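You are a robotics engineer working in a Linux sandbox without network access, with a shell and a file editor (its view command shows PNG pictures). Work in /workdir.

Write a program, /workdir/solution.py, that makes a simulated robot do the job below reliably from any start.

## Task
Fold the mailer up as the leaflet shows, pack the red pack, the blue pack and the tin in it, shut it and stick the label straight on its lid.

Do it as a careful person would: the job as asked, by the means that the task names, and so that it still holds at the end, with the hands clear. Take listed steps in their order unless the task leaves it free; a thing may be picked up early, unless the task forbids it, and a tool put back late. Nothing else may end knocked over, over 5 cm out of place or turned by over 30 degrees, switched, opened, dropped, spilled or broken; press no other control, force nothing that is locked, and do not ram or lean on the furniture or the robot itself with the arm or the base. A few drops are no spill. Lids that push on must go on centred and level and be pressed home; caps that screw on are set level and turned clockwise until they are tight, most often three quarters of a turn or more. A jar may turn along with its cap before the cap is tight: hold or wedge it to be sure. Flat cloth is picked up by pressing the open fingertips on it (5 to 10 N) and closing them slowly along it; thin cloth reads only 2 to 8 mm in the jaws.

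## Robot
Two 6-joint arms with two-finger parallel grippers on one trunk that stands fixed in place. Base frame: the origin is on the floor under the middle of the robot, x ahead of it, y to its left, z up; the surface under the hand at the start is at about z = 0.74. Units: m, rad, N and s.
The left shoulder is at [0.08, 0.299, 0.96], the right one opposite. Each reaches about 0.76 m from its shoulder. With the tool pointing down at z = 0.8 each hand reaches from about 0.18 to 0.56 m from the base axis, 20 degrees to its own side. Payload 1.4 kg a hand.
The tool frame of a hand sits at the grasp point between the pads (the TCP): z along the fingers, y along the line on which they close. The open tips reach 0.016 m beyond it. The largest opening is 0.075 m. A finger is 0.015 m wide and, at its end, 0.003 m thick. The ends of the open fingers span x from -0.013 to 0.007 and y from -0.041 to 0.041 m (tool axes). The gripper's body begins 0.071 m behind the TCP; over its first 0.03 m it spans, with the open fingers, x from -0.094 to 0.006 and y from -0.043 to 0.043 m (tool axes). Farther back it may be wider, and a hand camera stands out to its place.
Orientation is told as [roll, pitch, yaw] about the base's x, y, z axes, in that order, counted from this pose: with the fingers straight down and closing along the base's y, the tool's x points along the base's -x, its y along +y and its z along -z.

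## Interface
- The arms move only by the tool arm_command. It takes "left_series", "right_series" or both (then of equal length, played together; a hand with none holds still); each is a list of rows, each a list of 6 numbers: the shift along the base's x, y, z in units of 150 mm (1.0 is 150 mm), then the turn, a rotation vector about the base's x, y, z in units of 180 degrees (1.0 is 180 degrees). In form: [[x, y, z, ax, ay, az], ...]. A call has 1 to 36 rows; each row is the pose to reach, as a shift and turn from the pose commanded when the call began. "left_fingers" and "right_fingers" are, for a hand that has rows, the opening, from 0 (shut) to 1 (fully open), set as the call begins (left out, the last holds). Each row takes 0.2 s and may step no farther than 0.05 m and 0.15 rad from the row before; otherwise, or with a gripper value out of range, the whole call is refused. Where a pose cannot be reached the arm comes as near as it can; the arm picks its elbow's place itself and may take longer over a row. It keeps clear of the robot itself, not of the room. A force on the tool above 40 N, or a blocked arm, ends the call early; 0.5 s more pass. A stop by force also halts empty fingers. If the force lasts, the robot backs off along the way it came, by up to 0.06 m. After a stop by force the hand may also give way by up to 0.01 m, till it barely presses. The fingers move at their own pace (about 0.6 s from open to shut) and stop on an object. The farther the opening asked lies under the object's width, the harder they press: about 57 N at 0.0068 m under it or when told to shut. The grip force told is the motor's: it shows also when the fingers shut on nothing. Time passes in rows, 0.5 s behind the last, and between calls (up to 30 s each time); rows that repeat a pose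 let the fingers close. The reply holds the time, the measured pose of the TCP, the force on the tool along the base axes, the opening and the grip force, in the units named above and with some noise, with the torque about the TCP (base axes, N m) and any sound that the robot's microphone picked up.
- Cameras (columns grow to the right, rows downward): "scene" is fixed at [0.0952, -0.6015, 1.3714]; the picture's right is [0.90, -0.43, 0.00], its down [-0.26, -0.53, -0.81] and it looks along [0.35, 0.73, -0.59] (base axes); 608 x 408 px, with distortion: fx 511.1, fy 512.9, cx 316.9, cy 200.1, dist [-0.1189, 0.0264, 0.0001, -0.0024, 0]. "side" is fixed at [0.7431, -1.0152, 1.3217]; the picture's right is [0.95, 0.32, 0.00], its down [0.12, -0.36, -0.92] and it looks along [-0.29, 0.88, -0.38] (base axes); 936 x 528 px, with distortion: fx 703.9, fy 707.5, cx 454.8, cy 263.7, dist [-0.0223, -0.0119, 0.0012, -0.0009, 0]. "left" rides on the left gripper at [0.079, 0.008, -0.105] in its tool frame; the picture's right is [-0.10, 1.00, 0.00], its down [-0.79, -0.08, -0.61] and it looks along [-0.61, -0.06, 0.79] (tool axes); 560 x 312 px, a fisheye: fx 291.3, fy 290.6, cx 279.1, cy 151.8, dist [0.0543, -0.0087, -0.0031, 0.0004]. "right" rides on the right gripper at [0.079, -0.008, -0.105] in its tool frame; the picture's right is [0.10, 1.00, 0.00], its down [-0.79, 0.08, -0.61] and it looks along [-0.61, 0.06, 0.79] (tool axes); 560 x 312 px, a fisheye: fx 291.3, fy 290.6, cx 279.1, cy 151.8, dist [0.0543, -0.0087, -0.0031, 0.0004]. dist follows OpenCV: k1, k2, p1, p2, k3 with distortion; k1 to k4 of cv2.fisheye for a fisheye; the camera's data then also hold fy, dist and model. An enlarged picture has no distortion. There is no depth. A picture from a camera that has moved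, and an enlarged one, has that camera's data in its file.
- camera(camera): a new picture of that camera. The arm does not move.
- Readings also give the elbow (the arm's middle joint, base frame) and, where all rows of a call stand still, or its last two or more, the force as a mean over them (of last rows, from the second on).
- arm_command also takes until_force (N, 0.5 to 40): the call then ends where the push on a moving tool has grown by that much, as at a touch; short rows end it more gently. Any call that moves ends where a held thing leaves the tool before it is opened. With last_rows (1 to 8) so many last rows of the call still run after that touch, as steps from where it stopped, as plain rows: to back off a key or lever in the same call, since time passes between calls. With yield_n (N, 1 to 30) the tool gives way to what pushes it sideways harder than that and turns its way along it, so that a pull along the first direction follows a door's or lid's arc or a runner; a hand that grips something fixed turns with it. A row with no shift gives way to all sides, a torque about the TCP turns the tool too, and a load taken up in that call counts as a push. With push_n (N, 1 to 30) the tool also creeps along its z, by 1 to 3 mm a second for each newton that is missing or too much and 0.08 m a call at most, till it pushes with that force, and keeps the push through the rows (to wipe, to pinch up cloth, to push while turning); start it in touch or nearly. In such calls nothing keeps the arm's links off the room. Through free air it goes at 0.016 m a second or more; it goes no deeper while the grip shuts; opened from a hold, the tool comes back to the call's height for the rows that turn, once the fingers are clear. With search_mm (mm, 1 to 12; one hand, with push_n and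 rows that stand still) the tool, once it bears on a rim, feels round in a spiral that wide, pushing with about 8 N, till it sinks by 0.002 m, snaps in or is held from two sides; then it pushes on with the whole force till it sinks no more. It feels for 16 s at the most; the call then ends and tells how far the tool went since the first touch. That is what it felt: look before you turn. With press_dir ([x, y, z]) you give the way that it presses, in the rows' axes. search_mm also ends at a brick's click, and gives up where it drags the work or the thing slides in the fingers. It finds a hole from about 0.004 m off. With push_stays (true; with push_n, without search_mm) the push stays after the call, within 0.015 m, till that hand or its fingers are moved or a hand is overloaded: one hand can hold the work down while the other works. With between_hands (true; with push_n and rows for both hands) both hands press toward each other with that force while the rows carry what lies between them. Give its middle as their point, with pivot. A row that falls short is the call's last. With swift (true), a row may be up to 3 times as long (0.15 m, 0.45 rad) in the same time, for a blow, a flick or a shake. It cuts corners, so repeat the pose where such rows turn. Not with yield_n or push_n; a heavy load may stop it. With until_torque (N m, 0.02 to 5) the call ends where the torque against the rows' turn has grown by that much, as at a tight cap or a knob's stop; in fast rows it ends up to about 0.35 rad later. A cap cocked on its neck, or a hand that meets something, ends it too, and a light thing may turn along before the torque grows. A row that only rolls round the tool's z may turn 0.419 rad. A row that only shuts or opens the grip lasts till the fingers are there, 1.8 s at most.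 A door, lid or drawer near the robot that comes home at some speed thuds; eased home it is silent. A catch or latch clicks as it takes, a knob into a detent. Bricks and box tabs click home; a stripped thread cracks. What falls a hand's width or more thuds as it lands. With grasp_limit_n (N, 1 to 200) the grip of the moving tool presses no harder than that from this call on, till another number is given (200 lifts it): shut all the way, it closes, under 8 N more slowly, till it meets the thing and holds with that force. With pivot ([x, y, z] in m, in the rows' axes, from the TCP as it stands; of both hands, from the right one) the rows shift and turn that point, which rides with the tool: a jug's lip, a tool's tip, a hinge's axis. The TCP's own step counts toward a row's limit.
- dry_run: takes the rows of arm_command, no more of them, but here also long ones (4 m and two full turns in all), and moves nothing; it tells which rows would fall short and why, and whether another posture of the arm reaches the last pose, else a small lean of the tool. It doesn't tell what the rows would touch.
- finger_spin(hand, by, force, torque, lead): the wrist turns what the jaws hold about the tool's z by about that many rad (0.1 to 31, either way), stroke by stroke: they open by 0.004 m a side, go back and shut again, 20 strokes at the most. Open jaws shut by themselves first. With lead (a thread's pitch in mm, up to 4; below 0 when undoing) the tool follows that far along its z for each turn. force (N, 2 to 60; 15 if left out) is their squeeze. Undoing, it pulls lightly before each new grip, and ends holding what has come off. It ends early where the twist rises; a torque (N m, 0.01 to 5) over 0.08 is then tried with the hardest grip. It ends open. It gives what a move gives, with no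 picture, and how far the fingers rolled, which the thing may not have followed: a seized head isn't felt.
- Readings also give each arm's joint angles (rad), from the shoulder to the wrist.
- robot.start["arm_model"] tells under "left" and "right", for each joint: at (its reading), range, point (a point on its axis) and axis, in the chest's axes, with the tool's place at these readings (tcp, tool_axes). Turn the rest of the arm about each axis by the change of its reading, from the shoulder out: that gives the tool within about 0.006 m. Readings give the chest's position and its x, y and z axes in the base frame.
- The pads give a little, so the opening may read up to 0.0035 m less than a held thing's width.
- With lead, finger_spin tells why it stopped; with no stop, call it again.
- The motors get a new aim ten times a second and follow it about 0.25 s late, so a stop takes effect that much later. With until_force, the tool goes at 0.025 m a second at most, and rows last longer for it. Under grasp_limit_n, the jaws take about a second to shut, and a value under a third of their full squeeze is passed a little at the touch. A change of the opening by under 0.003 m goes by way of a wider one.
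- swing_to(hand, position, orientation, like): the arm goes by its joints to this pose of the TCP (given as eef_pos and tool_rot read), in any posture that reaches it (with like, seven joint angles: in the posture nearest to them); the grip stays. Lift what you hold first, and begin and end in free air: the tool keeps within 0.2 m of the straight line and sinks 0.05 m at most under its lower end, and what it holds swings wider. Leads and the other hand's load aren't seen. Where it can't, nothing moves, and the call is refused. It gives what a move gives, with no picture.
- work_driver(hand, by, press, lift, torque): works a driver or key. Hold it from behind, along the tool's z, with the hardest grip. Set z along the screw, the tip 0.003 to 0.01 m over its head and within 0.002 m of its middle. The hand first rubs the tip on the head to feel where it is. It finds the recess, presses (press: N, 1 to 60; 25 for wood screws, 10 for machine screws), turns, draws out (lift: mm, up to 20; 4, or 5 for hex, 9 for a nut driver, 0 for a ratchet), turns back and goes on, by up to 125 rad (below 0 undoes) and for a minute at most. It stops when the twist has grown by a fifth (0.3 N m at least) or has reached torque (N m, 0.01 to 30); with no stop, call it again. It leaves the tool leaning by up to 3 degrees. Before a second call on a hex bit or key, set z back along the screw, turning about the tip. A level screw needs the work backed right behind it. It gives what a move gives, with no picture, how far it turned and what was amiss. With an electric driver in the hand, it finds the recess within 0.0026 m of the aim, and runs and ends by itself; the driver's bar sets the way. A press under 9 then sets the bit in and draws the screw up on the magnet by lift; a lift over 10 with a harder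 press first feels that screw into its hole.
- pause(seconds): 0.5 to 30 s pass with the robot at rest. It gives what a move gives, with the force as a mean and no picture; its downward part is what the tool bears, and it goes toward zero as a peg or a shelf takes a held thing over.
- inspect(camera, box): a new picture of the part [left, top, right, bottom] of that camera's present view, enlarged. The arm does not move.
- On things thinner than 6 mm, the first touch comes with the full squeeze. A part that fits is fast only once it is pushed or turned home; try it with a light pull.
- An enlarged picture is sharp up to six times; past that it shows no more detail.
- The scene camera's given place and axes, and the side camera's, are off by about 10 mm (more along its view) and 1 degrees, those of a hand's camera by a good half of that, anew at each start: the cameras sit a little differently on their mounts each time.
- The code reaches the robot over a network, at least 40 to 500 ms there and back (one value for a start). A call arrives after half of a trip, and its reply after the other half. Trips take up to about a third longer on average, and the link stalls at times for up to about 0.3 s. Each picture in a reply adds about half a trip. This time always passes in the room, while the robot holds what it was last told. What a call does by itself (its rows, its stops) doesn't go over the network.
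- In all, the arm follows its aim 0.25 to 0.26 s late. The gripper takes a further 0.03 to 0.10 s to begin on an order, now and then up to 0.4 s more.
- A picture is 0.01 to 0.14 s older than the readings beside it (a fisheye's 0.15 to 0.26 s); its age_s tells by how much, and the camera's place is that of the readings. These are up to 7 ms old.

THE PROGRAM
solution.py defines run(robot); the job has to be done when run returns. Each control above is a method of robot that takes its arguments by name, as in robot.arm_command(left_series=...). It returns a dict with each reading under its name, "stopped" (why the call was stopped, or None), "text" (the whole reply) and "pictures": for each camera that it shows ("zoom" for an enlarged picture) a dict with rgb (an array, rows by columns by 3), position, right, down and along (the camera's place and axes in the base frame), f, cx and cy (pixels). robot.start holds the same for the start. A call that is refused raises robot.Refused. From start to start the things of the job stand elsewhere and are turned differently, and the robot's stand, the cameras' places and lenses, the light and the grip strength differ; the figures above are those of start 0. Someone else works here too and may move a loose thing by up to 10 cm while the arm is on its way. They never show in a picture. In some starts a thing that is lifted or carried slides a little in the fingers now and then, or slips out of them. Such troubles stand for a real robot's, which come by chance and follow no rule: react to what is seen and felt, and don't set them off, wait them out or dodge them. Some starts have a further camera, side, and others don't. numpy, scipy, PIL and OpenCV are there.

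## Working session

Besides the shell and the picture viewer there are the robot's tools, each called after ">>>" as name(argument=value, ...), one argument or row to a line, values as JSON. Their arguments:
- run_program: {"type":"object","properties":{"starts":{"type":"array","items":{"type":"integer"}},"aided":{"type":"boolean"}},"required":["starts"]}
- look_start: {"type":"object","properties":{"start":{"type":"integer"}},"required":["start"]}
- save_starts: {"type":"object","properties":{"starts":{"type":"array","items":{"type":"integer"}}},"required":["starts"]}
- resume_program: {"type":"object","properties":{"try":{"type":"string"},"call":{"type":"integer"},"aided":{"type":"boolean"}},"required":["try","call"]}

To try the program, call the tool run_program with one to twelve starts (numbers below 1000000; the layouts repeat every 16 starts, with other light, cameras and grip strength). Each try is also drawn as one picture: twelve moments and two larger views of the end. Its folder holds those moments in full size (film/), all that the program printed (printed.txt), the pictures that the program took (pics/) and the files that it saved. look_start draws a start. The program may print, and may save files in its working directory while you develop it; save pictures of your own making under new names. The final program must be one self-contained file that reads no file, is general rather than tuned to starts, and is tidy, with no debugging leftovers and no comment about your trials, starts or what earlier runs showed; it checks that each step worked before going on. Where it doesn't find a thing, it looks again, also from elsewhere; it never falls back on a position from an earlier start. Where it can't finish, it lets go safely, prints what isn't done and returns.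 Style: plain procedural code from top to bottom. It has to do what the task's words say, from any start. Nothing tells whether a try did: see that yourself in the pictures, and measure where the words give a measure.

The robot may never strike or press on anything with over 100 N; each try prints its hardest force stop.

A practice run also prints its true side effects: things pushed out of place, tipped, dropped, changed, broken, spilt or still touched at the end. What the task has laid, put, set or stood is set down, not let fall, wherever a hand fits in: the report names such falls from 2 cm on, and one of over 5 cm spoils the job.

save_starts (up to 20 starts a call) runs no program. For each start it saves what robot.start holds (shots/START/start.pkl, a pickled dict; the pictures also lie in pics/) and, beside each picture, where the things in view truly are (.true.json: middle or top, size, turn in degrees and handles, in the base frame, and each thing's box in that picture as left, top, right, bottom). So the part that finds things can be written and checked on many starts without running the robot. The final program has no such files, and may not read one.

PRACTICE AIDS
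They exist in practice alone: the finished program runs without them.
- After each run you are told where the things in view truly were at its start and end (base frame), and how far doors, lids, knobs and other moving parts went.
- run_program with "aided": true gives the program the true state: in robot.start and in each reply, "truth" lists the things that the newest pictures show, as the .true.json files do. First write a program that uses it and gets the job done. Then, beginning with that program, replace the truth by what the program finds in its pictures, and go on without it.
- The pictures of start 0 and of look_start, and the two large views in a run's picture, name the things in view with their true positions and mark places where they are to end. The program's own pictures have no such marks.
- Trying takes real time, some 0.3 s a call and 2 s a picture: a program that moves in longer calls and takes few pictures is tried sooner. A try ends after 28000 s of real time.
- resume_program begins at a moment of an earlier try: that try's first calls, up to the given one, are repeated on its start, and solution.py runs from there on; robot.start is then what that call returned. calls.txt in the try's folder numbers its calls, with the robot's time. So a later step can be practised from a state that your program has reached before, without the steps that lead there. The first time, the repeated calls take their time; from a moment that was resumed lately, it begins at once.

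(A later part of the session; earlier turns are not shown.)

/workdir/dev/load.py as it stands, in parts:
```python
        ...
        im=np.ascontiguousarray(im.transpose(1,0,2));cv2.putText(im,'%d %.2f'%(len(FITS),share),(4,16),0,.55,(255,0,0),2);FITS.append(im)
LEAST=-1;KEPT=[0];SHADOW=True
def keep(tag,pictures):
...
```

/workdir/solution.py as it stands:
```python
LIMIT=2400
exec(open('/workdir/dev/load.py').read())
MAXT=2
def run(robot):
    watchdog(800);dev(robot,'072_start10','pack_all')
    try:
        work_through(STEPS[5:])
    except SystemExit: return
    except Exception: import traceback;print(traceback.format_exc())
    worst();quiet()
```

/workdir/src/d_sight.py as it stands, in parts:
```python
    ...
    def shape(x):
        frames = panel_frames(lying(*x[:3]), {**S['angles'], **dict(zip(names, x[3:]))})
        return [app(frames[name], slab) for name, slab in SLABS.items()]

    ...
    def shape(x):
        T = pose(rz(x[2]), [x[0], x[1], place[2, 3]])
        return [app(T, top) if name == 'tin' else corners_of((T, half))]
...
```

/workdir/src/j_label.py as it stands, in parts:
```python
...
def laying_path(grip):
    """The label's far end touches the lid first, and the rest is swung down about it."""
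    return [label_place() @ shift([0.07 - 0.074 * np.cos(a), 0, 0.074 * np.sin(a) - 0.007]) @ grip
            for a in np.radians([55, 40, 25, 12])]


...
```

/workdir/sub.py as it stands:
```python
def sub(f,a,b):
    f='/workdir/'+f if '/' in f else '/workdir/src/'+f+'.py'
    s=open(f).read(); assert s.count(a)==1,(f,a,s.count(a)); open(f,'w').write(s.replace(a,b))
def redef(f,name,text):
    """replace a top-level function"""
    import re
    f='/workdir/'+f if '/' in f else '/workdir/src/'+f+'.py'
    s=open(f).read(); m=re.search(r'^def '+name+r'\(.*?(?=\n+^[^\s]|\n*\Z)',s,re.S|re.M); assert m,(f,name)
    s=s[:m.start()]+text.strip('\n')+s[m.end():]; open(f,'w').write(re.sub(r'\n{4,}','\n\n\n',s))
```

```bash
cd /workdir; ls runs/074_start10 runs/074_start10/film runs/074_start10/pics | head -120; cat src/d_sight.py
```

```text
runs/074_start10:
calls.txt
film
film.png
kept_303.pkl
kept_312.pkl
kept_320.pkl
kept_328.pkl
kept_338.pkl
kept_346.pkl
kept_357.pkl
kept_389.pkl
kept_393.pkl
kept_421.pkl
myfilm0.jpg
pics
printed.txt
solution.py
state_creased.pkl
state_fold_wing_left.pkl
state_fold_wing_right.pkl
state_pack_all.pkl
state_press_label.pkl
state_shut_lid.pkl
state_stick_label.pkl

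runs/074_start10/film:
00_638s.png
01_638s.png
02_673s.png
03_688s.png
04_713s.png
05_725s.png
06_768s.png
07_791s.png
08_833s.png
09_844s.png
10_903s.png
11_926s.png

runs/074_start10/pics:
331_scene.json
331_scene.png
346_left.json
346_left.png
347_right.json
347_right.png
349_scene.json
349_scene.png
357_left.json
357_left.png
358_scene.json
358_scene.png
365_left.json
365_left.png
366_scene.json
366_scene.png
372_left.json
372_left.png
373_right.json
373_right.png
374_scene.json
374_scene.png
383_right.json
383_right.png
384_scene.json
384_scene.png
391_right.json
391_right.png
392_scene.json
392_scene.png
402_left.json
402_left.png
403_scene.json
403_scene.png
434_left.json
434_left.png
435_right.json
435_right.png
436_scene.json
436_scene.png
440_right.json
440_right.png
450_scene.json
450_scene.png
455_right.json
455_right.png
456_zoom.json
456_zoom.png
466_left.json
466_left.png
467_right.json
467_right.png
468_scene.json
468_scene.png
474_right.json
474_right.png
475_zoom.json
475_zoom.png
# ---------------------------------------------------------------- fitting shapes to pictures
# A shape is a list of convex bodies, each given by its corners. A view is a square cut from a picture,
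# as an ideal camera that looks straight at it would show it, with one cell to the millimetre.

def tint(name, rgb):
    """From 0 to 1, how much a balanced colour is that of the mailer or of a ware."""
    r, g, b = np.moveaxis(np.log(rgb + 8), -1, 0)
    margins = {'mailer': [r - b - 0.36, 1.5 * (g - b - 0.2), 0.45 - (r - g)], 'red pack': [r - g - 0.47],
               'blue pack': [b - r - 0.22], 'tin': [g - b - 0.62, 0.45 - (r - g)]}[name]
    return np.clip(np.min(margins, 0) / 0.12 + 0.5, 0, 1)


def corners_of(block):
    return app(block[0], block[1] * np.array(list(product((-1, 1), repeat=3))))


def silhouette(view, bodies):
    local = app(view['frame'], np.concatenate(bodies))
    cells = np.int32(16 * (local[:, 1::-1] * view['scale'] / np.maximum(local[:, 2:], 0.02) + view['size'] / 2))
    image = np.zeros((view['size'],) * 2, np.uint8)
    for corners in np.split(cells, np.cumsum([len(body) for body in bodies])[:-1]):
        cv2.fillConvexPoly(image, cv2.convexHull(corners), 255, shift=4)
    return image


def make_view(picture, name, middle, radius):
    eye, size = picture['pose'][:3, 3], 16 * int(radius / 0.008)
    ahead, distance = unit(middle - eye), np.linalg.norm(middle - eye)
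    right = unit(np.cross(picture['pose'][:3, 1], ahead))
    frame = pose(np.c_[right, np.cross(ahead, right), ahead], eye)
    rgb, seen = plan_view(picture, app(frame, level_grid([-size / 2] * 2, [size / 2] * 2, 1, 1000 * distance) / 1000))
    view = dict(frame=inv(frame), scale=1000 * distance, size=size, clear=np.uint8(255 * seen))
    for thing in set(S['things']) - {name, 'wall', 'leaflet'}:
        view['clear'] &= ~silhouette(view, [corners_of(S['things'][thing])])
    view['shown'] = np.uint8(255 * tint(name, rgb))
    for ware in S['packed'] if name == 'mailer' else [name]:
        patches = cv2.morphologyEx(np.uint8(tint(ware, rgb) * view['clear'] > 127), cv2.MORPH_CLOSE, np.ones((9, 9)))
        for patch in cv2.findContours(patches, cv2.RETR_EXTERNAL, cv2.CHAIN_APPROX_SIMPLE)[0]:
            cv2.fillConvexPoly(view['shown'], cv2.convexHull(patch), 255)
    view['shown'] &= view['clear']
    view['rgb'] = rgb  #DEV
    return view


def blurred(images, cell):
    small = [np.float32(cv2.resize(image, None, fx=1 / cell, fy=1 / cell, interpolation=cv2.INTER_AREA)) for image in images]
    return np.concatenate([cv2.GaussianBlur(image, (3, 3), 0).ravel() for image in small]) * np.sqrt(cell / 8) / 255


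def fit_shape(views, shape_of, guess, start, spreads, levers):
    """The numbers for which a shape covers just what the views show, and the share of the area on which they agree.

    The numbers are x, y, heading and any creases' angles; a lever tells how many mm one unit of each moves the outline."""
    def drawn(x, cell):
        bodies = shape_of(x)
        return blurred([silhouette(view, bodies) & view['clear'] for view in views], cell)

    def cost(x):
        return ((drawn(x, 8) - shown[8]) ** 2).sum() + 2 * np.log1p(((x - guess) / spreads) ** 2).sum()
    shown = {cell: blurred([view['shown'] for view in views], cell) for cell in (16, 8, 4, 2)}
    x, axes = np.array(start, float), np.eye(len(guess))
    for cell, rounds, count in ((16, 4, 3), (8, 2, 3), (8, 2, len(x)), (4, 2, len(x)), (2, 2, len(x))):
        for k in range(3, count if cell == 8 else 3):
            x = min([x] + [x + (angle - x[k]) * axes[k] for angle in range(0, 121, 20)], key=cost)
        for _ in range(rounds):
            steps = 0.5 * cell / np.array(levers[:count])
            slopes = np.array([(drawn(x + h * axis, cell) - drawn(x - h * axis, cell)) / (2 * h) for h, axis in zip(steps, axes)])
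            off = (guess - x)[:count]
            pull = 2 / (np.square(spreads[:count]) + off ** 2)
            change = np.linalg.solve(slopes @ slopes.T + np.diag(pull), slopes @ (shown[cell] - drawn(x, cell)) + pull * off)
            x[:count] += np.clip(change, -4 * steps, 4 * steps)
    common = np.minimum(drawn(x, 4), shown[4]).sum()
    return x, common / (drawn(x, 4).sum() + 0.3 * (shown[4].sum() - common) + 1)


# ---------------------------------------------------------------- seeing where things are

SLABS = {name: np.array([(u, v, w) for u, v in panel[3] for w in (-1.2, 1.2)]) / 1000 for name, panel in PANELS.items()}


def fit_mailer(pictures):
    """Find the mailer's place, and the angles of all creases that have been worked on."""
    names = [name for name in PANELS if name in S['angles'] and name not in S['locked']]
    guess = np.r_[spot_of(S['box']), [S['angles'][name] for name in names]]

    def shape(x):
        frames = panel_frames(lying(*x[:3]), {**S['angles'], **dict(zip(names, x[3:]))})
        return [app(frames[name], slab) for name, slab in SLABS.items()]

    def fit_from(start, rounds):
        corners = np.concatenate(shape(start))
        middle = (corners.min(0) + corners.max(0)) / 2
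        views = [make_view(p, 'mailer', middle, np.linalg.norm(corners - middle, axis=1).max() + 0.02) for p in pictures]
        x, share = fit_shape(views, shape, guess, start, [0.02, 0.02, 8] + [12] * len(names),
                             [1000, 1000, 2.5] + [2.5 if name in ('back', 'lid') else 0.7 for name in names])
        show_fit(views, shape(x), share)  #DEV
        far = np.linalg.norm((x - start)[:3] / [0.02, 0.02, 6]) > 1
        return fit_from(np.r_[x[:3], guess[3:]], rounds - 1) if far and rounds else (x, share)
    best = (guess, 0)
    for offset in ((0, 0, 0), (0, 0, 30), (0, 0, -30), (0.07, 0, 0), (-0.07, 0, 0), (0, 0.07, 0), (0, -0.07, 0)):
        best = max(best, fit_from(guess + np.pad(offset, (0, len(names))), 3), key=lambda entry: entry[1])
        if best[1] > 0.8:
            break
    if best[1] < 0.5:
        raise Trouble('the mailer was not found')
    S['box'] = lying(*best[0][:3])
    S['angles'].update(zip(names, best[0][3:]))
    S['share'] = best[1]  #DEV


def spot_ware(name, pictures, least=0.55):
    """A ware's rough pose, from the patch of its colour, if at least this share of it is seen."""
    cell, size = 0.004, SIZES[name]
    grid = level_grid((0.1, -0.35), (0.85, 0.55), cell, TABLE + 0.017)
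    patches = cv2.morphologyEx(np.uint8(mosaic(pictures, grid, lambda rgb: tint(name, rgb)) > 0.3), cv2.MORPH_CLOSE, np.ones((3, 3)))
    hulls = [cv2.convexHull(c) for c in cv2.findContours(patches, cv2.RETR_EXTERNAL, cv2.CHAIN_APPROX_SIMPLE)[0]]
    if max(map(cv2.contourArea, hulls), default=0) * cell ** 2 < 0.7 * least * size[0] * size[1]:
        return None
    corners = cv2.boxPoints(cv2.minAreaRect(max(hulls, key=cv2.contourArea)))[:, ::-1] * cell + grid[0, 0, :2]
    dx, dy = max(np.diff(corners[:3], axis=0), key=np.linalg.norm)
    return pose(rz(wrap(np.degrees(np.arctan2(dy, dx)), 180) * (name != 'tin')), [*corners.mean(0), TABLE + size[2] / 2])


def fit_ware(name, picture, place):
    half = np.array(SIZES[name]) / 2
    top = [(0.021 * np.cos(a), 0.021 * np.sin(a), half[2]) for a in np.linspace(0, 2 * np.pi, 17)]

    def shape(x):
        T = pose(rz(x[2]), [x[0], x[1], place[2, 3]])
        return [app(T, top) if name == 'tin' else corners_of((T, half))]
    views = [make_view(picture, name, place[:3, 3], 0.09)]
    x, share = fit_shape(views, shape, spot_of(place), spot_of(place), [0.01, 0.01, 10], [1000, 1000, 0.7])
    show_fit(views, shape(x), share)  #DEV
    return pose(rz(x[2] * (name != 'tin')), [x[0], x[1], place[2, 3]]) if share > 0.5 else place


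def oblong(x0, x1, half_width):
    return [(x0, -half_width), (x1, -half_width), (x1, half_width), (x0, half_width)]


def spot_label(pictures):
    """The rough pose of the white label on the dark feeder, if it is seen there."""
    def weights(paint):
        label = paint(oblong(-42, 42, 28))
        feeder = paint(oblong(-10, 96, 55)) * (1 - label)
        return (label / label.sum() - feeder / feeder.sum()) / 2
    grid = level_grid((0.1, -0.55), (0.85, 0), 0.004, FEEDER)
    image = mosaic(pictures, grid, lambda rgb: np.interp(rgb[..., 2], [105, 125, 150, 200], [-1, 0, 0, 1]) * (brownness(rgb) < 0.3))
    place, score = best_match(image, grid, range(-90, 90, 4), 0.12, weights)
    S['score'] = score  #DEV
    return place if score > 0.62 else None


def fit_label(pictures, place, reach=0.02):
    """The label's pose near a rough one, from its bright border, and that border's contrast."""
    def weights(paint):
        inner, edge, outer = (paint(oblong(-43.5 - d, 43.5 + d, 29.5 + d)) for d in (-3, 0, 3))
        return (edge - inner) / (edge - inner).sum() - (outer - edge) / (outer - edge).sum()
    grid = level_grid(place[:2, 3] - 0.06 - reach, place[:2, 3] + 0.06 + reach, 0.001, place[2, 3])
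    image = mosaic(pictures, grid, lambda rgb: rgb[..., 2] - 150)
    return best_match(image, grid, heading(place) + np.arange(-14, 15), 0.06, weights)


def set_label(place):
    S['label'] = place
    S['things']['feeder'] = place @ shift([0.03, 0, (TABLE - FEEDER) / 2]), np.array([0.072, 0.06, 0.039])


def set_ware(name, place):
    S['things'][name] = place, np.array(SIZES[name]) / 2


def spot_wares(pictures):
    for name in set(WARES) - S['packed']:
        place = spot_ware(name, pictures)
        if place is not None:
            set_ware(name, place)


def map_table(pictures, scene):
    """Find the table's near edge and the foot of the leaflet, whose brown drawings stand behind the blank."""
    grid = level_grid((0.15, -0.35), (1.0, 0.4), 0.005, TABLE)
    x, y = grid[..., 0], grid[..., 1]
    free = np.min([panel_gaps((grid, 0), name, S['box']) for name in PANELS], 0) > 0.02
    for name in set(S['things']) - {'wall', 'leaflet'}:
        free &= np.linalg.norm(grid - S['things'][name][0][:3, 3], axis=-1) > (0.14 if name == 'feeder' else 0.06)
    bright = mosaic([scene], grid, lambda rgb: np.clip((rgb[..., 1] - 140) / 15, -1, 1)) * free * (y < 0.1) * (x < 0.45)
    S['edge'] = x[np.cumsum(bright.sum(1)).argmin() + 1, 0]
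    drawings = (mosaic(pictures, grid, lambda rgb: tint('mailer', rgb)) > 0.4) & free & (x > S['edge'] + 0.35) & (y > -0.15)
    foot = np.percentile(x[drawings], 5) - 0.02 if drawings.sum() > 60 else S['edge'] + 0.42
    S['things']['leaflet'] = shift([foot + 0.2, 0.1, 0.8]), np.array([0.2, 0.25, 0.15])


def search(hand, name, finder):
    """Look for a thing from several places."""
    s = side_of(hand)
    for x, y, yaw in ((0.36, 0.26, 0), (0.3, 0.2, 65), (0.46, 0.24, 20), (0.36, 0.22, -70)):
        go(hand, pose(rz(s * yaw) @ DOWN, [x, s * y, TABLE + 0.2]), 0.075)
        keep_still()
        place = finder([look(hand), look('scene')])
        if place is not None:
            return place
    raise Trouble(f'the {name} was not found')


def stand_by(hand, goal=None, margin=0.1):
    """Take a hand to where it sees the mailer, but is out of the way of the other hand and of the scene camera."""
    s, middle = side_of(hand), app(S['box'] if goal is None else goal, [0.03, 0, 0])
    x = np.clip(middle[0] - 0.03 - 0.05 * s, 0.31, 0.45)
    y = s * np.clip(0.17 + max(s * S['box'][1, 3], -1 if goal is None else s * goal[1, 3] + margin), 0.08, 0.3)
    T = pose(rz(np.degrees(np.arctan2(middle[1] - y, middle[0] - x))) @ ry(-10) @ DOWN, [x, y, TABLE + 0.2])
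    if np.linalg.norm(between(aimed(hand), T) / ([0.035] * 3 + [0.25] * 3)) > 1:
        go(hand, T)


def observe(hands=HANDS):
    """See where the mailer and the loose wares are now, with the scene camera and those of the free hands."""
    hands = [hand for hand in hands if hand != S['holder']]
    for hand in hands:
        stand_by(hand)
    fingers({hand: 0.075 for hand in hands})
    pictures = [look(camera) for camera in hands + ['scene']]
    keep('observe', pictures)  #DEV
    spot_wares(pictures)
    fit_mailer(pictures)
    judge()  #DEV
    return pictures
```

```bash
cd /workdir; python3 - <<'E'
import cv2,numpy as np
d='runs/074_start10/'
a=[cv2.imread(d+'pics/'+f) for f in('466_left.png','467_right.png')]
f=cv2.imread(d+'film.png');print(f.shape)
h=f.shape[0]
b=f[int(h*.55):]
b=cv2.resize(b,(1400,int(b.shape[0]*1400/b.shape[1])),interpolation=cv2.INTER_AREA)
a=cv2.resize(np.hstack(a),(1400,390))
cv2.imwrite('tmp/a.jpg',np.vstack([a,b]))
E
```

```text
(1000, 1280, 3)
```

View /workdir/tmp/a.jpg

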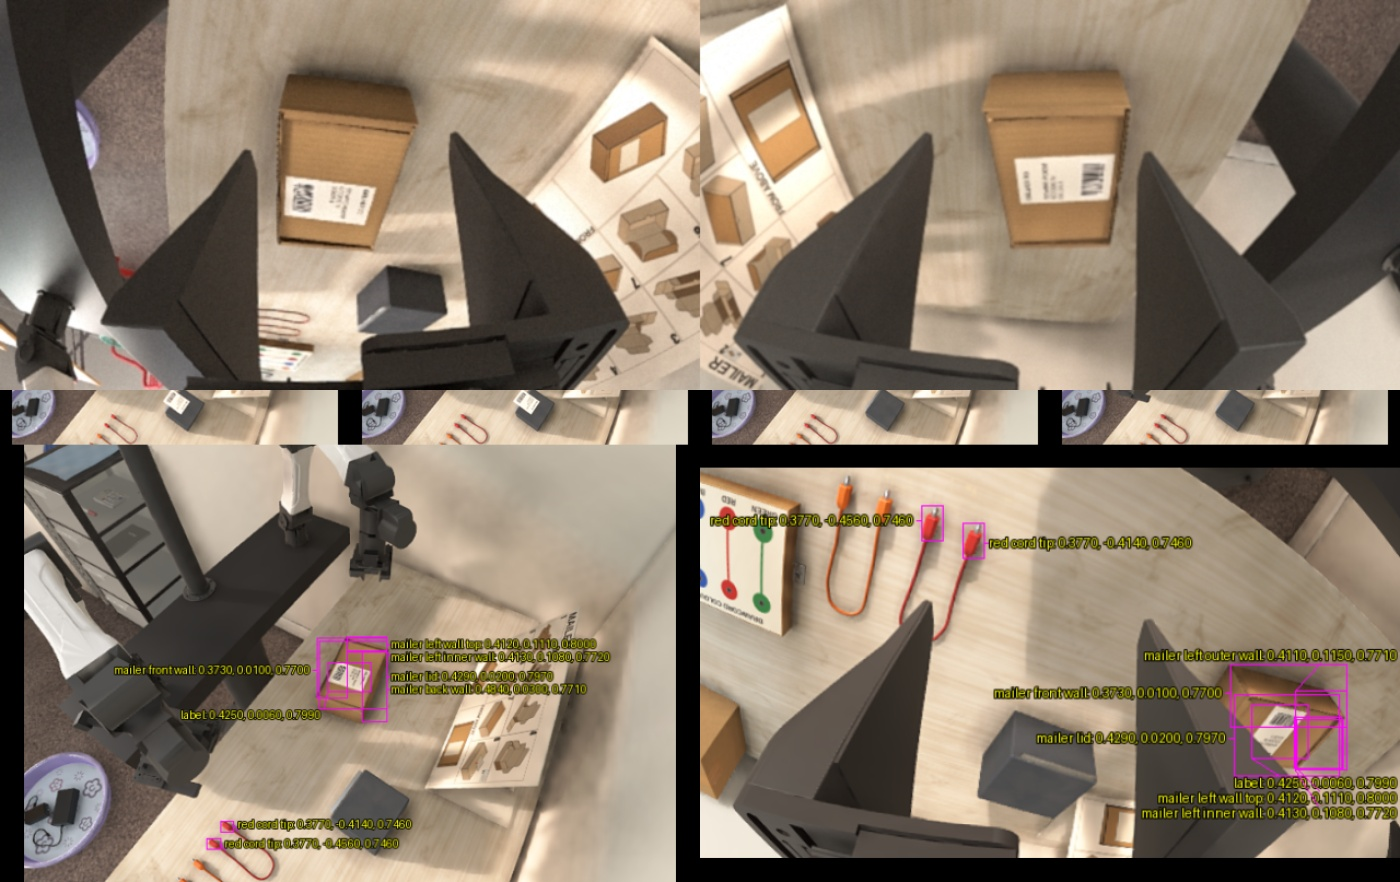

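```bash
cd /workdir; cp -r src bak/src_0635; sed -i "/peek(/d" src/j_label.py; python3 - <<'E'
from sub import *
sub('j_label',"0.07 - 0.074 * np.cos(a)","0.076 - 0.074 * np.cos(a)")
E
sed -i 's/SHADOW=True/SHADOW=False/' dev/load.py; ./devsol 2700 5; cat solution.py; cat log; cat src/c_calib.py src/d_shapes.py
```

```text
LIMIT=2700
exec(open('/workdir/dev/load.py').read())
MAXT=5
def run(robot): full(robot)
#!/bin/bash
d=$(ls -d /workdir/runs/${2}* | tail -1); grep -v '^ *\.$' $d/printed.txt | tail -${1:-100} | sed "s/  */ /g; s/'//g; s/\[ /[/g; s/\. / /g; s/\.\]/]/g; s/front ear /fe/g; s/back ear /be/g; s/ tilt 0//; s/ z741//; s/: /:/g; s/,//g" | sed "s/feL:.. beL:.. outer L:90 top L:8. inner L:9.//; s/feR:.. beR:.. outer R:90 top R:8. inner R:9.//; s/{stopped.*left the tool.*/LEFT/" | sed "s,outer .:90 ,,g; s,top .:8. ,,g; s,inner .:9. ,,g; s,[fb]e[LR]:90 ,,g; s, z742,,"| cut -c1-230; date +%H:%M
# ---------------------------------------------------------------- calibration

def side_of(hand):
    return 1 if hand == 'left' else -1


def other(hand):
    return 'right' if hand == 'left' else 'left'


def park(hand):
    go(hand, pose(rz(-20 * side_of(hand)) @ DOWN, [0.3, 0.37 * side_of(hand), 0.96]))


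def find_blank():
    """The blank's rough pose from a fixed camera, or failing that from a hand's."""
    for camera in [c for c in ('scene', 'side') if c in S['robot'].start['pictures']] + list(HANDS):
        box, share = match_blank(look(camera))
        if share > 0.5:
            return box
    raise Trouble('the flat mailer was not found')


def survey_poses(hand, count):
    """Poses of widely different postures, well above all things, from which the hand's camera sees much of the blank."""
    s, rng = side_of(hand), np.random.default_rng(0)
    goals = np.array([pose(rz(-s * rng.uniform(-50, 130)) @ ry(rng.uniform(-40, 25)) @ rx(rng.uniform(-45, 45)) @ DOWN,
                           [rng.uniform(0.27, 0.5), s * rng.uniform(-0.08, 0.26), TABLE + rng.uniform(0.11, 0.15)])
                      for _ in range(500)])
    q, room = solve(hand, goals)
    picture, rim = S['robot'].start['pictures'][hand], app(S['box'], RIM[RIM_FREE])
    pixels = np.array([project(picture, rim, goal @ S[hand]['mount']) for goal in goals])
    free = (room > 0.12) & (q[:, 2] < 2.2) & (least_clearance(hand, q) > 0.02)
    best = np.argsort(-(in_view(picture, pixels, 15) & (pixels[..., 1] < 230)).mean(1) - free)[:90]
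    postures, chosen = [S[hand]['aim']], []
    for _ in range(count):
        chosen.append(best[np.linalg.norm((q[best, None] - postures) * [2, 1, 1, 1, 1.5, 0.7], axis=2).min(1).argmax()])
        postures.append(q[chosen[-1]])
    return goals[sorted(chosen, key=lambda i: q[i, 5])]


def fingertip_pixels(hand, pictures):
    """Where the open fingers' near corners stand in the hand's pictures."""
    gray = np.percentile([smooth(p).mean(2) for p in pictures], 60, axis=0).astype(np.float32)
    corners = np.array([[0.005, s * (pictures[0]['widths'][hand] / 2 + 0.0012), 0] for s in (-1, 1)])
    pixels = []
    for x0, y0 in np.int32(project(pictures[0], corners, S[hand]['mount'])) - 30:
        window = cv2.resize(gray[y0:y0 + 65, x0:x0 + 60], None, fx=4, fy=4, interpolation=cv2.INTER_CUBIC)
        level = 0.6 * np.percentile(window[-30:], 10) + 0.4 * np.median(window[:60])
        labels = cv2.connectedComponents(np.uint8(window < level))[1]
        rows, columns = np.nonzero(labels == np.bincount(labels[-1], minlength=2)[1:].argmax() + 1)
        pixels.append([x0 + columns[rows < rows.min() + 12].mean() / 4 - 0.375, y0 + rows.min() / 4 - 0.5])
    return corners, np.array(pixels)


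def set_errors(hand, x):
    """Put 25 error values into the arm's model: base, joint offsets, sag, camera mount and fingertips."""
    arm = S[hand]
    arm['base'] = nudge(x[:6], arm['point'][0])
    arm['offset'], arm['sag'] = x[6:12], np.r_[0, x[12:16], 0]
    arm['tip'] = shift(TIP + x[22:25])
    arm['mount'] = nudge(x[16:22], arm['told mount'][:3, 3]) @ arm['told mount']


def fit_arms():
    """Fit both arms' errors, and the blank's place, to all sightings of it."""
    spread = np.r_[[0.004] * 3, [0.012] * 3, np.radians([0.7, 0.7, 1, 2, 2, 2.5]), np.radians([0.05, 0.08, 0.3, 0.5]),
                   [0.005] * 3, [0.007] * 3, [0.001] * 3]
    usual = np.r_[np.zeros(12), np.radians([0.03, 0.12, 0.5, 0.9]), np.zeros(9)]
    spot = spot_of(S['box'])

    def misses(x):
        S['box'], out = lying(*(spot + x[50:] * [0.02, 0.02, 3])), [x[:50], 0.2 * x[50:]]
        for hand, errors in zip(HANDS, x[:50].reshape(2, 25)):
            set_errors(hand, usual + errors * spread)
            arm = S[hand]
            q, seen_from, weights = map(np.array, zip(*arm['sightings']))
            off = between(S['box'] @ seen_from, tip_pose(arm, q) @ arm['mount'])
            out.append((weights @ off[..., None]).ravel())
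            corners, pixels = arm['fingertips']
            out.append((project(S['robot'].start['pictures'][hand], corners, arm['mount']) - pixels).ravel() / 0.3)
        return np.concatenate(out)
    fit = least_squares(misses, np.zeros(53), max_nfev=4)
    misses(least_squares(misses, fit.x, loss='soft_l1', f_scale=2.0, max_nfev=4).x)
    print('   arms rms', np.sqrt(np.mean(fit.fun ** 2)).round(2))  #DEV


def circle_blank(hand):
    """Take pictures of the blank from all sides with a hand's camera."""
    arm, pictures = S[hand], []
    arm['sightings'] = []
    park(other(hand))
    for T in survey_poses(hand, 8):
        go(hand, T, 0.075)
        keep_still()
        pictures.append(look(hand))
        C, weights, support = sight_blank(pictures[-1], S['box'], (36, 18, 8, 4, 2))
        print(support, end=' ')  #DEV
        if support > 70:
            arm['sightings'].append((joints(hand), inv(S['box']) @ C, weights))
    if len(arm['sightings']) < 5:
        raise Trouble(f'the {hand} camera saw too little of the flat mailer')
    arm['fingertips'] = fingertip_pixels(hand, pictures)
    return pictures


def survey():
    """Use the flat blank as a target to learn where the hands and cameras truly are, and map the table."""
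    S.update(gains={}, things={'wall': WALL, 'unknown': (shift([0.6, 0, TABLE]), np.array([0.45, 0.6, FEEDER - TABLE]))})
    S['box'] = find_blank()
    pictures = circle_blank('left') + circle_blank('right')
    stand_by('right')
    scene = look('scene')
    box, share = match_blank(scene)
    if share > 0.5 and np.linalg.norm(spot_of(inv(S['box']) @ box) / [0.015, 0.015, 8]) > 1:
        raise Trouble('the mailer was moved while it was measured')
    keep('survey', pictures + [scene])  #DEV
    learn(pictures, scene)


def learn(pictures, scene):
    fit_arms()
    for picture in pictures:
        hand = picture['camera']
        picture['pose'] = tip_pose(S[hand], picture['joints'][hand]) @ S[hand]['mount']
    scene['pose'] = S['fixed']['scene'] = sight_blank(scene, S['box'], (18, 8, 4, 2))[0]
    pictures, inside = pictures + [scene], app(S['box'], RIM - 0.012 * RIM_NORMAL)[None]
    for camera in ('scene', *HANDS):
        views = [plan_view(picture, inside) for picture in pictures if picture['camera'] == camera]
        S['gains'][camera] = CARD / np.median(np.concatenate([rgb[seen] for rgb, seen in views]), 0)
    del S['things']['unknown']
    spot_wares(pictures)
    label = spot_label(pictures)
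    set_label(search('right', 'label', spot_label) if label is None else label)
    map_table(pictures, scene)
    for name in set(WARES) - set(S['things']):
        set_ware(name, search('left', name, lambda pictures: spot_ware(name, pictures)))


def begin(robot):
    S.clear()
    S.update(robot=robot, reply=robot.start, fixed={}, gains={}, angles={}, things={}, sounds='',
             locked=set(), packed=set(), holder=None, attempt=0)
    for hand in HANDS:
        S[hand] = make_arm(robot.start, hand)
# ---------------------------------------------------------------- clearances
# The arms are strings of balls (x, y, z, radius); things are blocks (pose, half sizes).

def beads(a, b, radius, count, end_radius=None):
    return np.linspace([*a, radius], [*b, radius if end_radius is None else end_radius], count) / 1000


FINGER = np.concatenate([beads((4.5, 1.3, 14.7), (2.5, 3.5, -12), 1.3, 6, 3.5), beads((1.5, 4.5, -19), (-5, 11, -52), 4.5, 4, 11),
                         beads((-4, 1.3, 14.7), (-48, 4, -38), 1.3, 10, 4), beads((-58, 6, -46), (-86, 9, -58), 6, 3, 9),
                         beads((-8, 3, -4), (-35, 12, -55), 3, 5, 12)])
PALM = np.concatenate([beads((x, -27, -77), (x, 27, -77), 16, 3) for x in (-12, -45, -78)]
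                      + [beads((-44, 0, -100), (-44, 0, -170), 31, 4), beads((0, 0, -122), (60, 0, -122), 9, 4),
                         beads((84, 0, -118), (84, 0, -118), 22, 1)])
PEDESTAL = (shift([0.05, 0, 0.685]), np.array([0.1, 0.45, 0.2]))
WALL = (shift([0.5, 0.985, 1]), np.array([1, 0.5, 1]))   # the arms keep out of the room beyond the table's left end
MAST = (shift([0, 0, 1.2]), np.array([0.04, 0.04, 0.35]))


def arm_balls(hand, q, opening, truly=True):
    """Balls that cover the fingers, the hand and the arm at joint readings (..., 6), truly or as the robot reckons."""
    arm = S[hand]
    T, axes, p = chain(arm, q + arm['offset'] + arm['sag'] * gravity_load(arm, q) if truly else q)
    finger = FINGER + [0, opening / 2, 0, 0]
    local = np.concatenate([finger, finger * [1, -1, 1, 1], PALM * [1, 1 + 11 * opening, 1, 1], arm['load']])
    middles = [local[:, :3] @ np.swapaxes(T[..., :3, :3], -1, -2) + T[..., None, :3, 3]]
    forearm = p[..., 3, :] - p[..., 2, :]
    knee = p[..., 2, :] + 0.057 * forearm + 0.231 * np.cross(forearm, axes[..., 2, :])
    radii = [local[:, 3]]
    for a, b, sizes in ((p[..., 4, :], p[..., 4, :] - 0.03 * axes[..., 4, :], [40, 38]),
                        (p[..., 3, :], knee, [54, 52, 48, 44] + [40] * 4), (p[..., 2, :], p[..., 1, :], [40] * 7)):
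        middles.append(np.linspace(a, b, len(sizes), axis=-2))
        radii.append(np.array(sizes) / 1000)
    return app(arm['base'] if truly else np.eye(4), np.concatenate(middles, -2)), np.concatenate(radii)


def block_gap(balls, block):
    beyond = np.abs(app(inv(block[0]), balls[0])) - block[1]
    return (np.linalg.norm(np.maximum(beyond, 0), axis=-1) + np.minimum(beyond.max(-1), 0) - balls[1]).min(-1)


def pedestal_gap(hand, q, opening):
    """How much nearer to its pedestal the robot would let the hand come."""
    middles, radii = arm_balls(hand, q, opening, False)
    return block_gap((middles[..., 2 * len(FINGER):-12, :], radii[2 * len(FINGER):-12]), PEDESTAL) - 0.016


def ball_gap(a, b):
    square = (a[0] ** 2).sum(-1)[..., None] + (b[0] ** 2).sum(-1)[..., None, :] - 2 * a[0] @ np.swapaxes(b[0], -1, -2)
    return (np.sqrt(np.maximum(square, 0)) - a[1][:, None] - b[1]).min((-1, -2))


def panel_gaps(balls, name, frame):
    """Each ball's distance from a panel."""
    local, outline = app(inv(frame), balls[0]), cv2.convexHull(np.float32(PANELS[name][3]))[:, 0] / 1000
    normals = unit((np.roll(outline, -1, 0) - outline)[:, ::-1] * [1, -1])
    beside, above = (local[..., :2] @ normals.T - (outline * normals).sum(1)).max(-1), np.abs(local[..., 2]) - HALF
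    return np.hypot(np.maximum(beside, 0), np.maximum(above, 0)) - balls[1]


def clearances(hand, q, opening, angles):
    """The arm's distances from the mailer, the table, other things and the robot itself, at joint readings (..., 6)."""
    balls, partner = arm_balls(hand, q, opening), S[other(hand)]
    frames = panel_frames(S['box'], angles)
    near = (balls[0][..., :-10, :], balls[1][:-10])
    told = partner['aim'] + joint_load(partner, partner['aim'], partner['push']) / STIFFNESS
    card = np.min([panel_gaps(near, name, frames[name]) for name in PANELS], 0)
    ends = np.flatnonzero(np.tile(FINGER[:, 2] > -0.015, 2))
    return dict(mailer=card.min(-1), body=np.delete(card, ends, -1).min(-1),
                table=(near[0][..., 2] - near[1]).min(-1) - TABLE,
                things=np.min([block_gap(near, block) for block in [MAST, *S['things'].values()]], 0),
                pedestal=np.minimum(pedestal_gap(hand, q, opening), block_gap(near, PEDESTAL) - 0.005),
                partner=np.min([ball_gap(balls, arm_balls(other(hand), posture, partner['opening']))
                                for posture in (partner['aim'], told, *partner.get('plan', []))], 0) - 0.015)
```

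>>> run_program(
  starts=[16,24],
  aided=true,
)

```text
start 16: the program ran to its end; ended at 999 s after 517 calls; force stops 1, the hardest at 40 N; side effects: spring tin is still touched; picture: runs/075_start16/film.png
truly, at the start (base frame, m): mailer middle [0.351, -0.015, 0.741], turned -101.0 degrees; red pack middle [0.387, 0.348, 0.751], turned -72.0 degrees; mailer inside top [0.355, -0.016, 0.743], turned -101.0 degrees; blue pack middle [0.585, 0.233, 0.751], turned -167.0 degrees; tin middle [0.557, 0.364, 0.75], turned -134.0 degrees; label middle [0.494, -0.261, 0.815], turned -104.0 degrees; mailer right front ear middle [0.246, -0.114, 0.741], turned to -0.0 degrees (shut 90.0, open 0.0); mailer front wall middle [0.268, 0.001, 0.741], turned to 0.0 degrees (shut 90.0, open 0.0); mailer right outer wall middle [0.327, -0.138, 0.741], turned to -0.0 degrees (shut 90.0, open 0.0); mailer right wall top middle [0.32, -0.17, 0.741], turned to 0.0 degrees (shut 90.0, open 0.0); mailer right inner wall middle [0.314, -0.201, 0.741], turned to 0.0 degrees (shut 90.0, open 0.0); mailer left inner wall middle [0.389, 0.17, 0.741], turned to 0.0 degrees (shut 90.0, open 0.0); mailer right back ear middle [0.411, -0.147, 0.741], turned to 0.0 degrees (shut 90.0, open 0.0); mailer back wall middle [0.435, -0.032, 0.741], turned to -0.0 degrees (shut 90.0, open 0.0); mailer left wall top middle [0.383, 0.139, 0.741], turned to 0.0 degrees (shut 90.0, open 0.0); mailer left front ear middle [0.292, 0.116, 0.741], turned to -0.0 degrees (shut 90.0, open 0.0)
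truly, at the end (base frame, m): mailer middle [0.429, 0.089, 0.741], turned -73.0 degrees; red pack middle [0.448, 0.045, 0.754], turned -164.0 degrees; mailer inside top [0.433, 0.091, 0.743], turned -73.0 degrees; blue pack middle [0.42, 0.147, 0.754], turned -163.0 degrees; tin middle [0.422, 0.4, 0.92], turned -128.0 degrees; label middle [0.494, -0.261, 0.815], turned -104.0 degrees; mailer left lid wing middle [0.453, 0.207, 0.855], turned to 1.2 degrees (shut 90.0, open 0.0); red cord tip middle [0.327, -0.464, 0.746], turned -90.0 degrees; mailer left wall top middle [0.403, 0.178, 0.8], turned to 81.7 degrees (shut 90.0, open 0.0); red cord tip middle [0.327, -0.506, 0.746], turned -90.0 degrees; mailer left back ear middle [0.434, 0.188, 0.77], turned to 89.5 degrees (shut 90.0, open 0.0); mailer left outer wall middle [0.402, 0.181, 0.771], turned to 89.6 degrees (shut 90.0, open 0.0); mailer left inner wall middle [0.404, 0.175, 0.772], turned to 97.5 degrees (shut 90.0, open 0.0); red drawcord middle [0.408, -0.485, 0.743]; mailer left front ear middle [0.373, 0.169, 0.769], turned to 89.5 degrees (shut 90.0, open 0.0); orange cord tip middle [0.327, -0.554, 0.746], turned -90.0 degrees
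truly, parts that move: mailer right front ear turns from 90 (shut) to 0 (open) degrees: -0 at the start, -15.2 to 160.9 on the way, 89.5 at the end; mailer front wall turns from 90 (shut) to 0 (open) degrees: 0 at the start, 0 to 142.3 on the way, 90.5 at the end; mailer right outer wall turns from 90 (shut) to 0 (open) degrees: -0 at the start, -0.3 to 90.5 on the way, 89.6 at the end; mailer right wall top turns from 90 (shut) to 0 (open) degrees: 0 at the start, -0.2 to 97.9 on the way, 80.8 at the end; mailer right inner wall turns from 90 (shut) to 0 (open) degrees: 0 at the start, 0 to 109.7 on the way, 98.4 at the end; mailer left inner wall turns from 90 (shut) to 0 (open) degrees: 0 at the start, -0.3 to 99.7 on the way, 97.5 at the end; mailer right back ear turns from 90 (shut) to 0 (open) degrees: 0 at the start, -15.6 to 156.3 on the way, 89.5 at the end; mailer back wall turns from 90 (shut) to 0 (open) degrees: -0 at the start, -1.2 to 145.1 on the way, 87.8 at the end
                                                                                                                                                                                                                                                                                                                                                                                                                                                                                                                                                                                                                                                                                                                                                                                                                                                                                                                                                                                                                                                                                                                                                                                                                                                                                                                                                                                                                                                        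                                                                                                                                                                                                                                                                                                                                                                                                                                                                                                                                                                                                                                                                                                                                                                                                                                                                                                                                                                                                                                                                                                                                          .

start 24: the program ran to its end; ended at 798 s after 416 calls; force stops 0; side effects: none; picture: runs/075_start24/film.png
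truly, at the start (base frame, m): mailer middle [0.491, -0.023, 0.741], turned 50.0 degrees; red pack middle [0.407, 0.306, 0.751], turned 70.0 degrees; mailer inside top [0.488, -0.021, 0.743], turned 50.0 degrees; blue pack middle [0.498, 0.305, 0.751], turned -70.0 degrees; tin middle [0.6, 0.319, 0.75], turned -130.0 degrees; label middle [0.577, -0.296, 0.815], turned -59.0 degrees; mailer left lid wing middle [0.293, 0.004, 0.741], turned to 0.0 degrees (shut 90.0, open 0.0); mailer left back ear middle [0.352, -0.06, 0.741], turned to 0.0 degrees (shut 90.0, open 0.0); mailer left inner wall middle [0.371, -0.169, 0.741], turned to 0.0 degrees (shut 90.0, open 0.0); mailer left wall top middle [0.391, -0.145, 0.741], turned to 0.0 degrees (shut 90.0, open 0.0); mailer left outer wall middle [0.412, -0.12, 0.741], turned to -0.0 degrees (shut 90.0, open 0.0); mailer tuck flap middle [0.299, 0.136, 0.741], turned to -0.0 degrees (shut 90.0, open 0.0); mailer lid middle [0.361, 0.085, 0.741], turned to -0.0 degrees (shut 90.0, open 0.0); mailer back wall middle [0.425, 0.031, 0.741], turned to -0.0 degrees (shut 90.0, open 0.0); mailer right lid wing middle [0.427, 0.167, 0.741], turned to 0.0 degrees (shut 90.0, open 0.0); mailer left front ear middle [0.481, -0.167, 0.741], turned to -0.0 degrees (shut 90.0, open 0.0)
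truly, at the end (base frame, m): mailer middle [0.373, 0.1, 0.741], turned -85.0 degrees; red pack middle [0.535, 0.39, 0.751], turned -1.0 degrees; mailer inside top [0.377, 0.101, 0.743], turned -85.0 degrees; blue pack middle [0.683, 0.388, 0.751], turned 0.0 degrees; tin middle [0.6, 0.319, 0.75], turned -130.0 degrees; label middle [0.577, -0.296, 0.815], turned -59.0 degrees; mailer right lid wing middle [0.458, 0.008, 0.854], turned to 47.4 degrees (shut 90.0, open 0.0); mailer right inner wall middle [0.383, -0.011, 0.812], turned to 49.6 degrees (shut 90.0, open 0.0); mailer left lid wing middle [0.455, 0.213, 0.85], turned to 0.3 degrees (shut 90.0, open 0.0); mailer right wall top middle [0.385, -0.032, 0.79], turned to 38.9 degrees (shut 90.0, open 0.0); mailer left front ear middle [0.302, 0.212, 0.769], turned to -2.1 degrees (shut 90.0, open 0.0); mailer right back ear middle [0.424, 0.01, 0.776], turned to 86.6 degrees (shut 90.0, open 0.0); mailer right outer wall middle [0.383, -0.014, 0.764], turned to 50.3 degrees (shut 90.0, open 0.0); mailer tuck flap middle [0.485, 0.11, 0.926], turned to 0.0 degrees (shut 90.0, open 0.0); mailer left inner wall middle [0.357, 0.289, 0.744], turned to 1.1 degrees (shut 90.0, open 0.0); mailer left wall top middle [0.36, 0.257, 0.742], turned to 1.3 degrees (shut 90.0, open 0.0)
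truly, parts that move: mailer left lid wing turns from 90 (shut) to 0 (open) degrees: 0 at the start, 0 to 0.4 on the way, 0.3 at the end; mailer left back ear turns from 90 (shut) to 0 (open) degrees: 0 at the start, -22 to 44.9 on the way, -1.9 at the end; mailer left inner wall turns from 90 (shut) to 0 (open) degrees: 0 at the start, 0 to 1.4 on the way, 1.1 at the end; mailer left wall top turns from 90 (shut) to 0 (open) degrees: 0 at the start, -1.1 to 2.9 on the way, 1.3 at the end; mailer left outer wall turns from 90 (shut) to 0 (open) degrees: -0 at the start, -1.8 to 2.6 on the way, 0.8 at the end; mailer tuck flap turns from 90 (shut) to 0 (open) degrees: -0 at the start, -0 to 0.3 on the way, 0 at the end; mailer lid turns from 90 (shut) to 0 (open) degrees: -0 at the start, -0.1 to 18.6 on the way, 5 at the end; mailer back wall turns from 90 (shut) to 0 (open) degrees: -0 at the start, -0.2 to 145.4 on the way, 69.6 at the end
                                                                                                                                                                                                                                                                                                                                                                                                                                                                                                                                                                                                                                                                                                                                                                                                                                                                                                                                                                                                                                                                                                                                                                                                                                                                                                                                                                                                                                                                                                  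                                                                                                                                                                                                                                                                                                                                                                                                                                                                                                                                                                                                                                                                                                                                                                                                                                                                                                                                                                                                                                                                                                .
```

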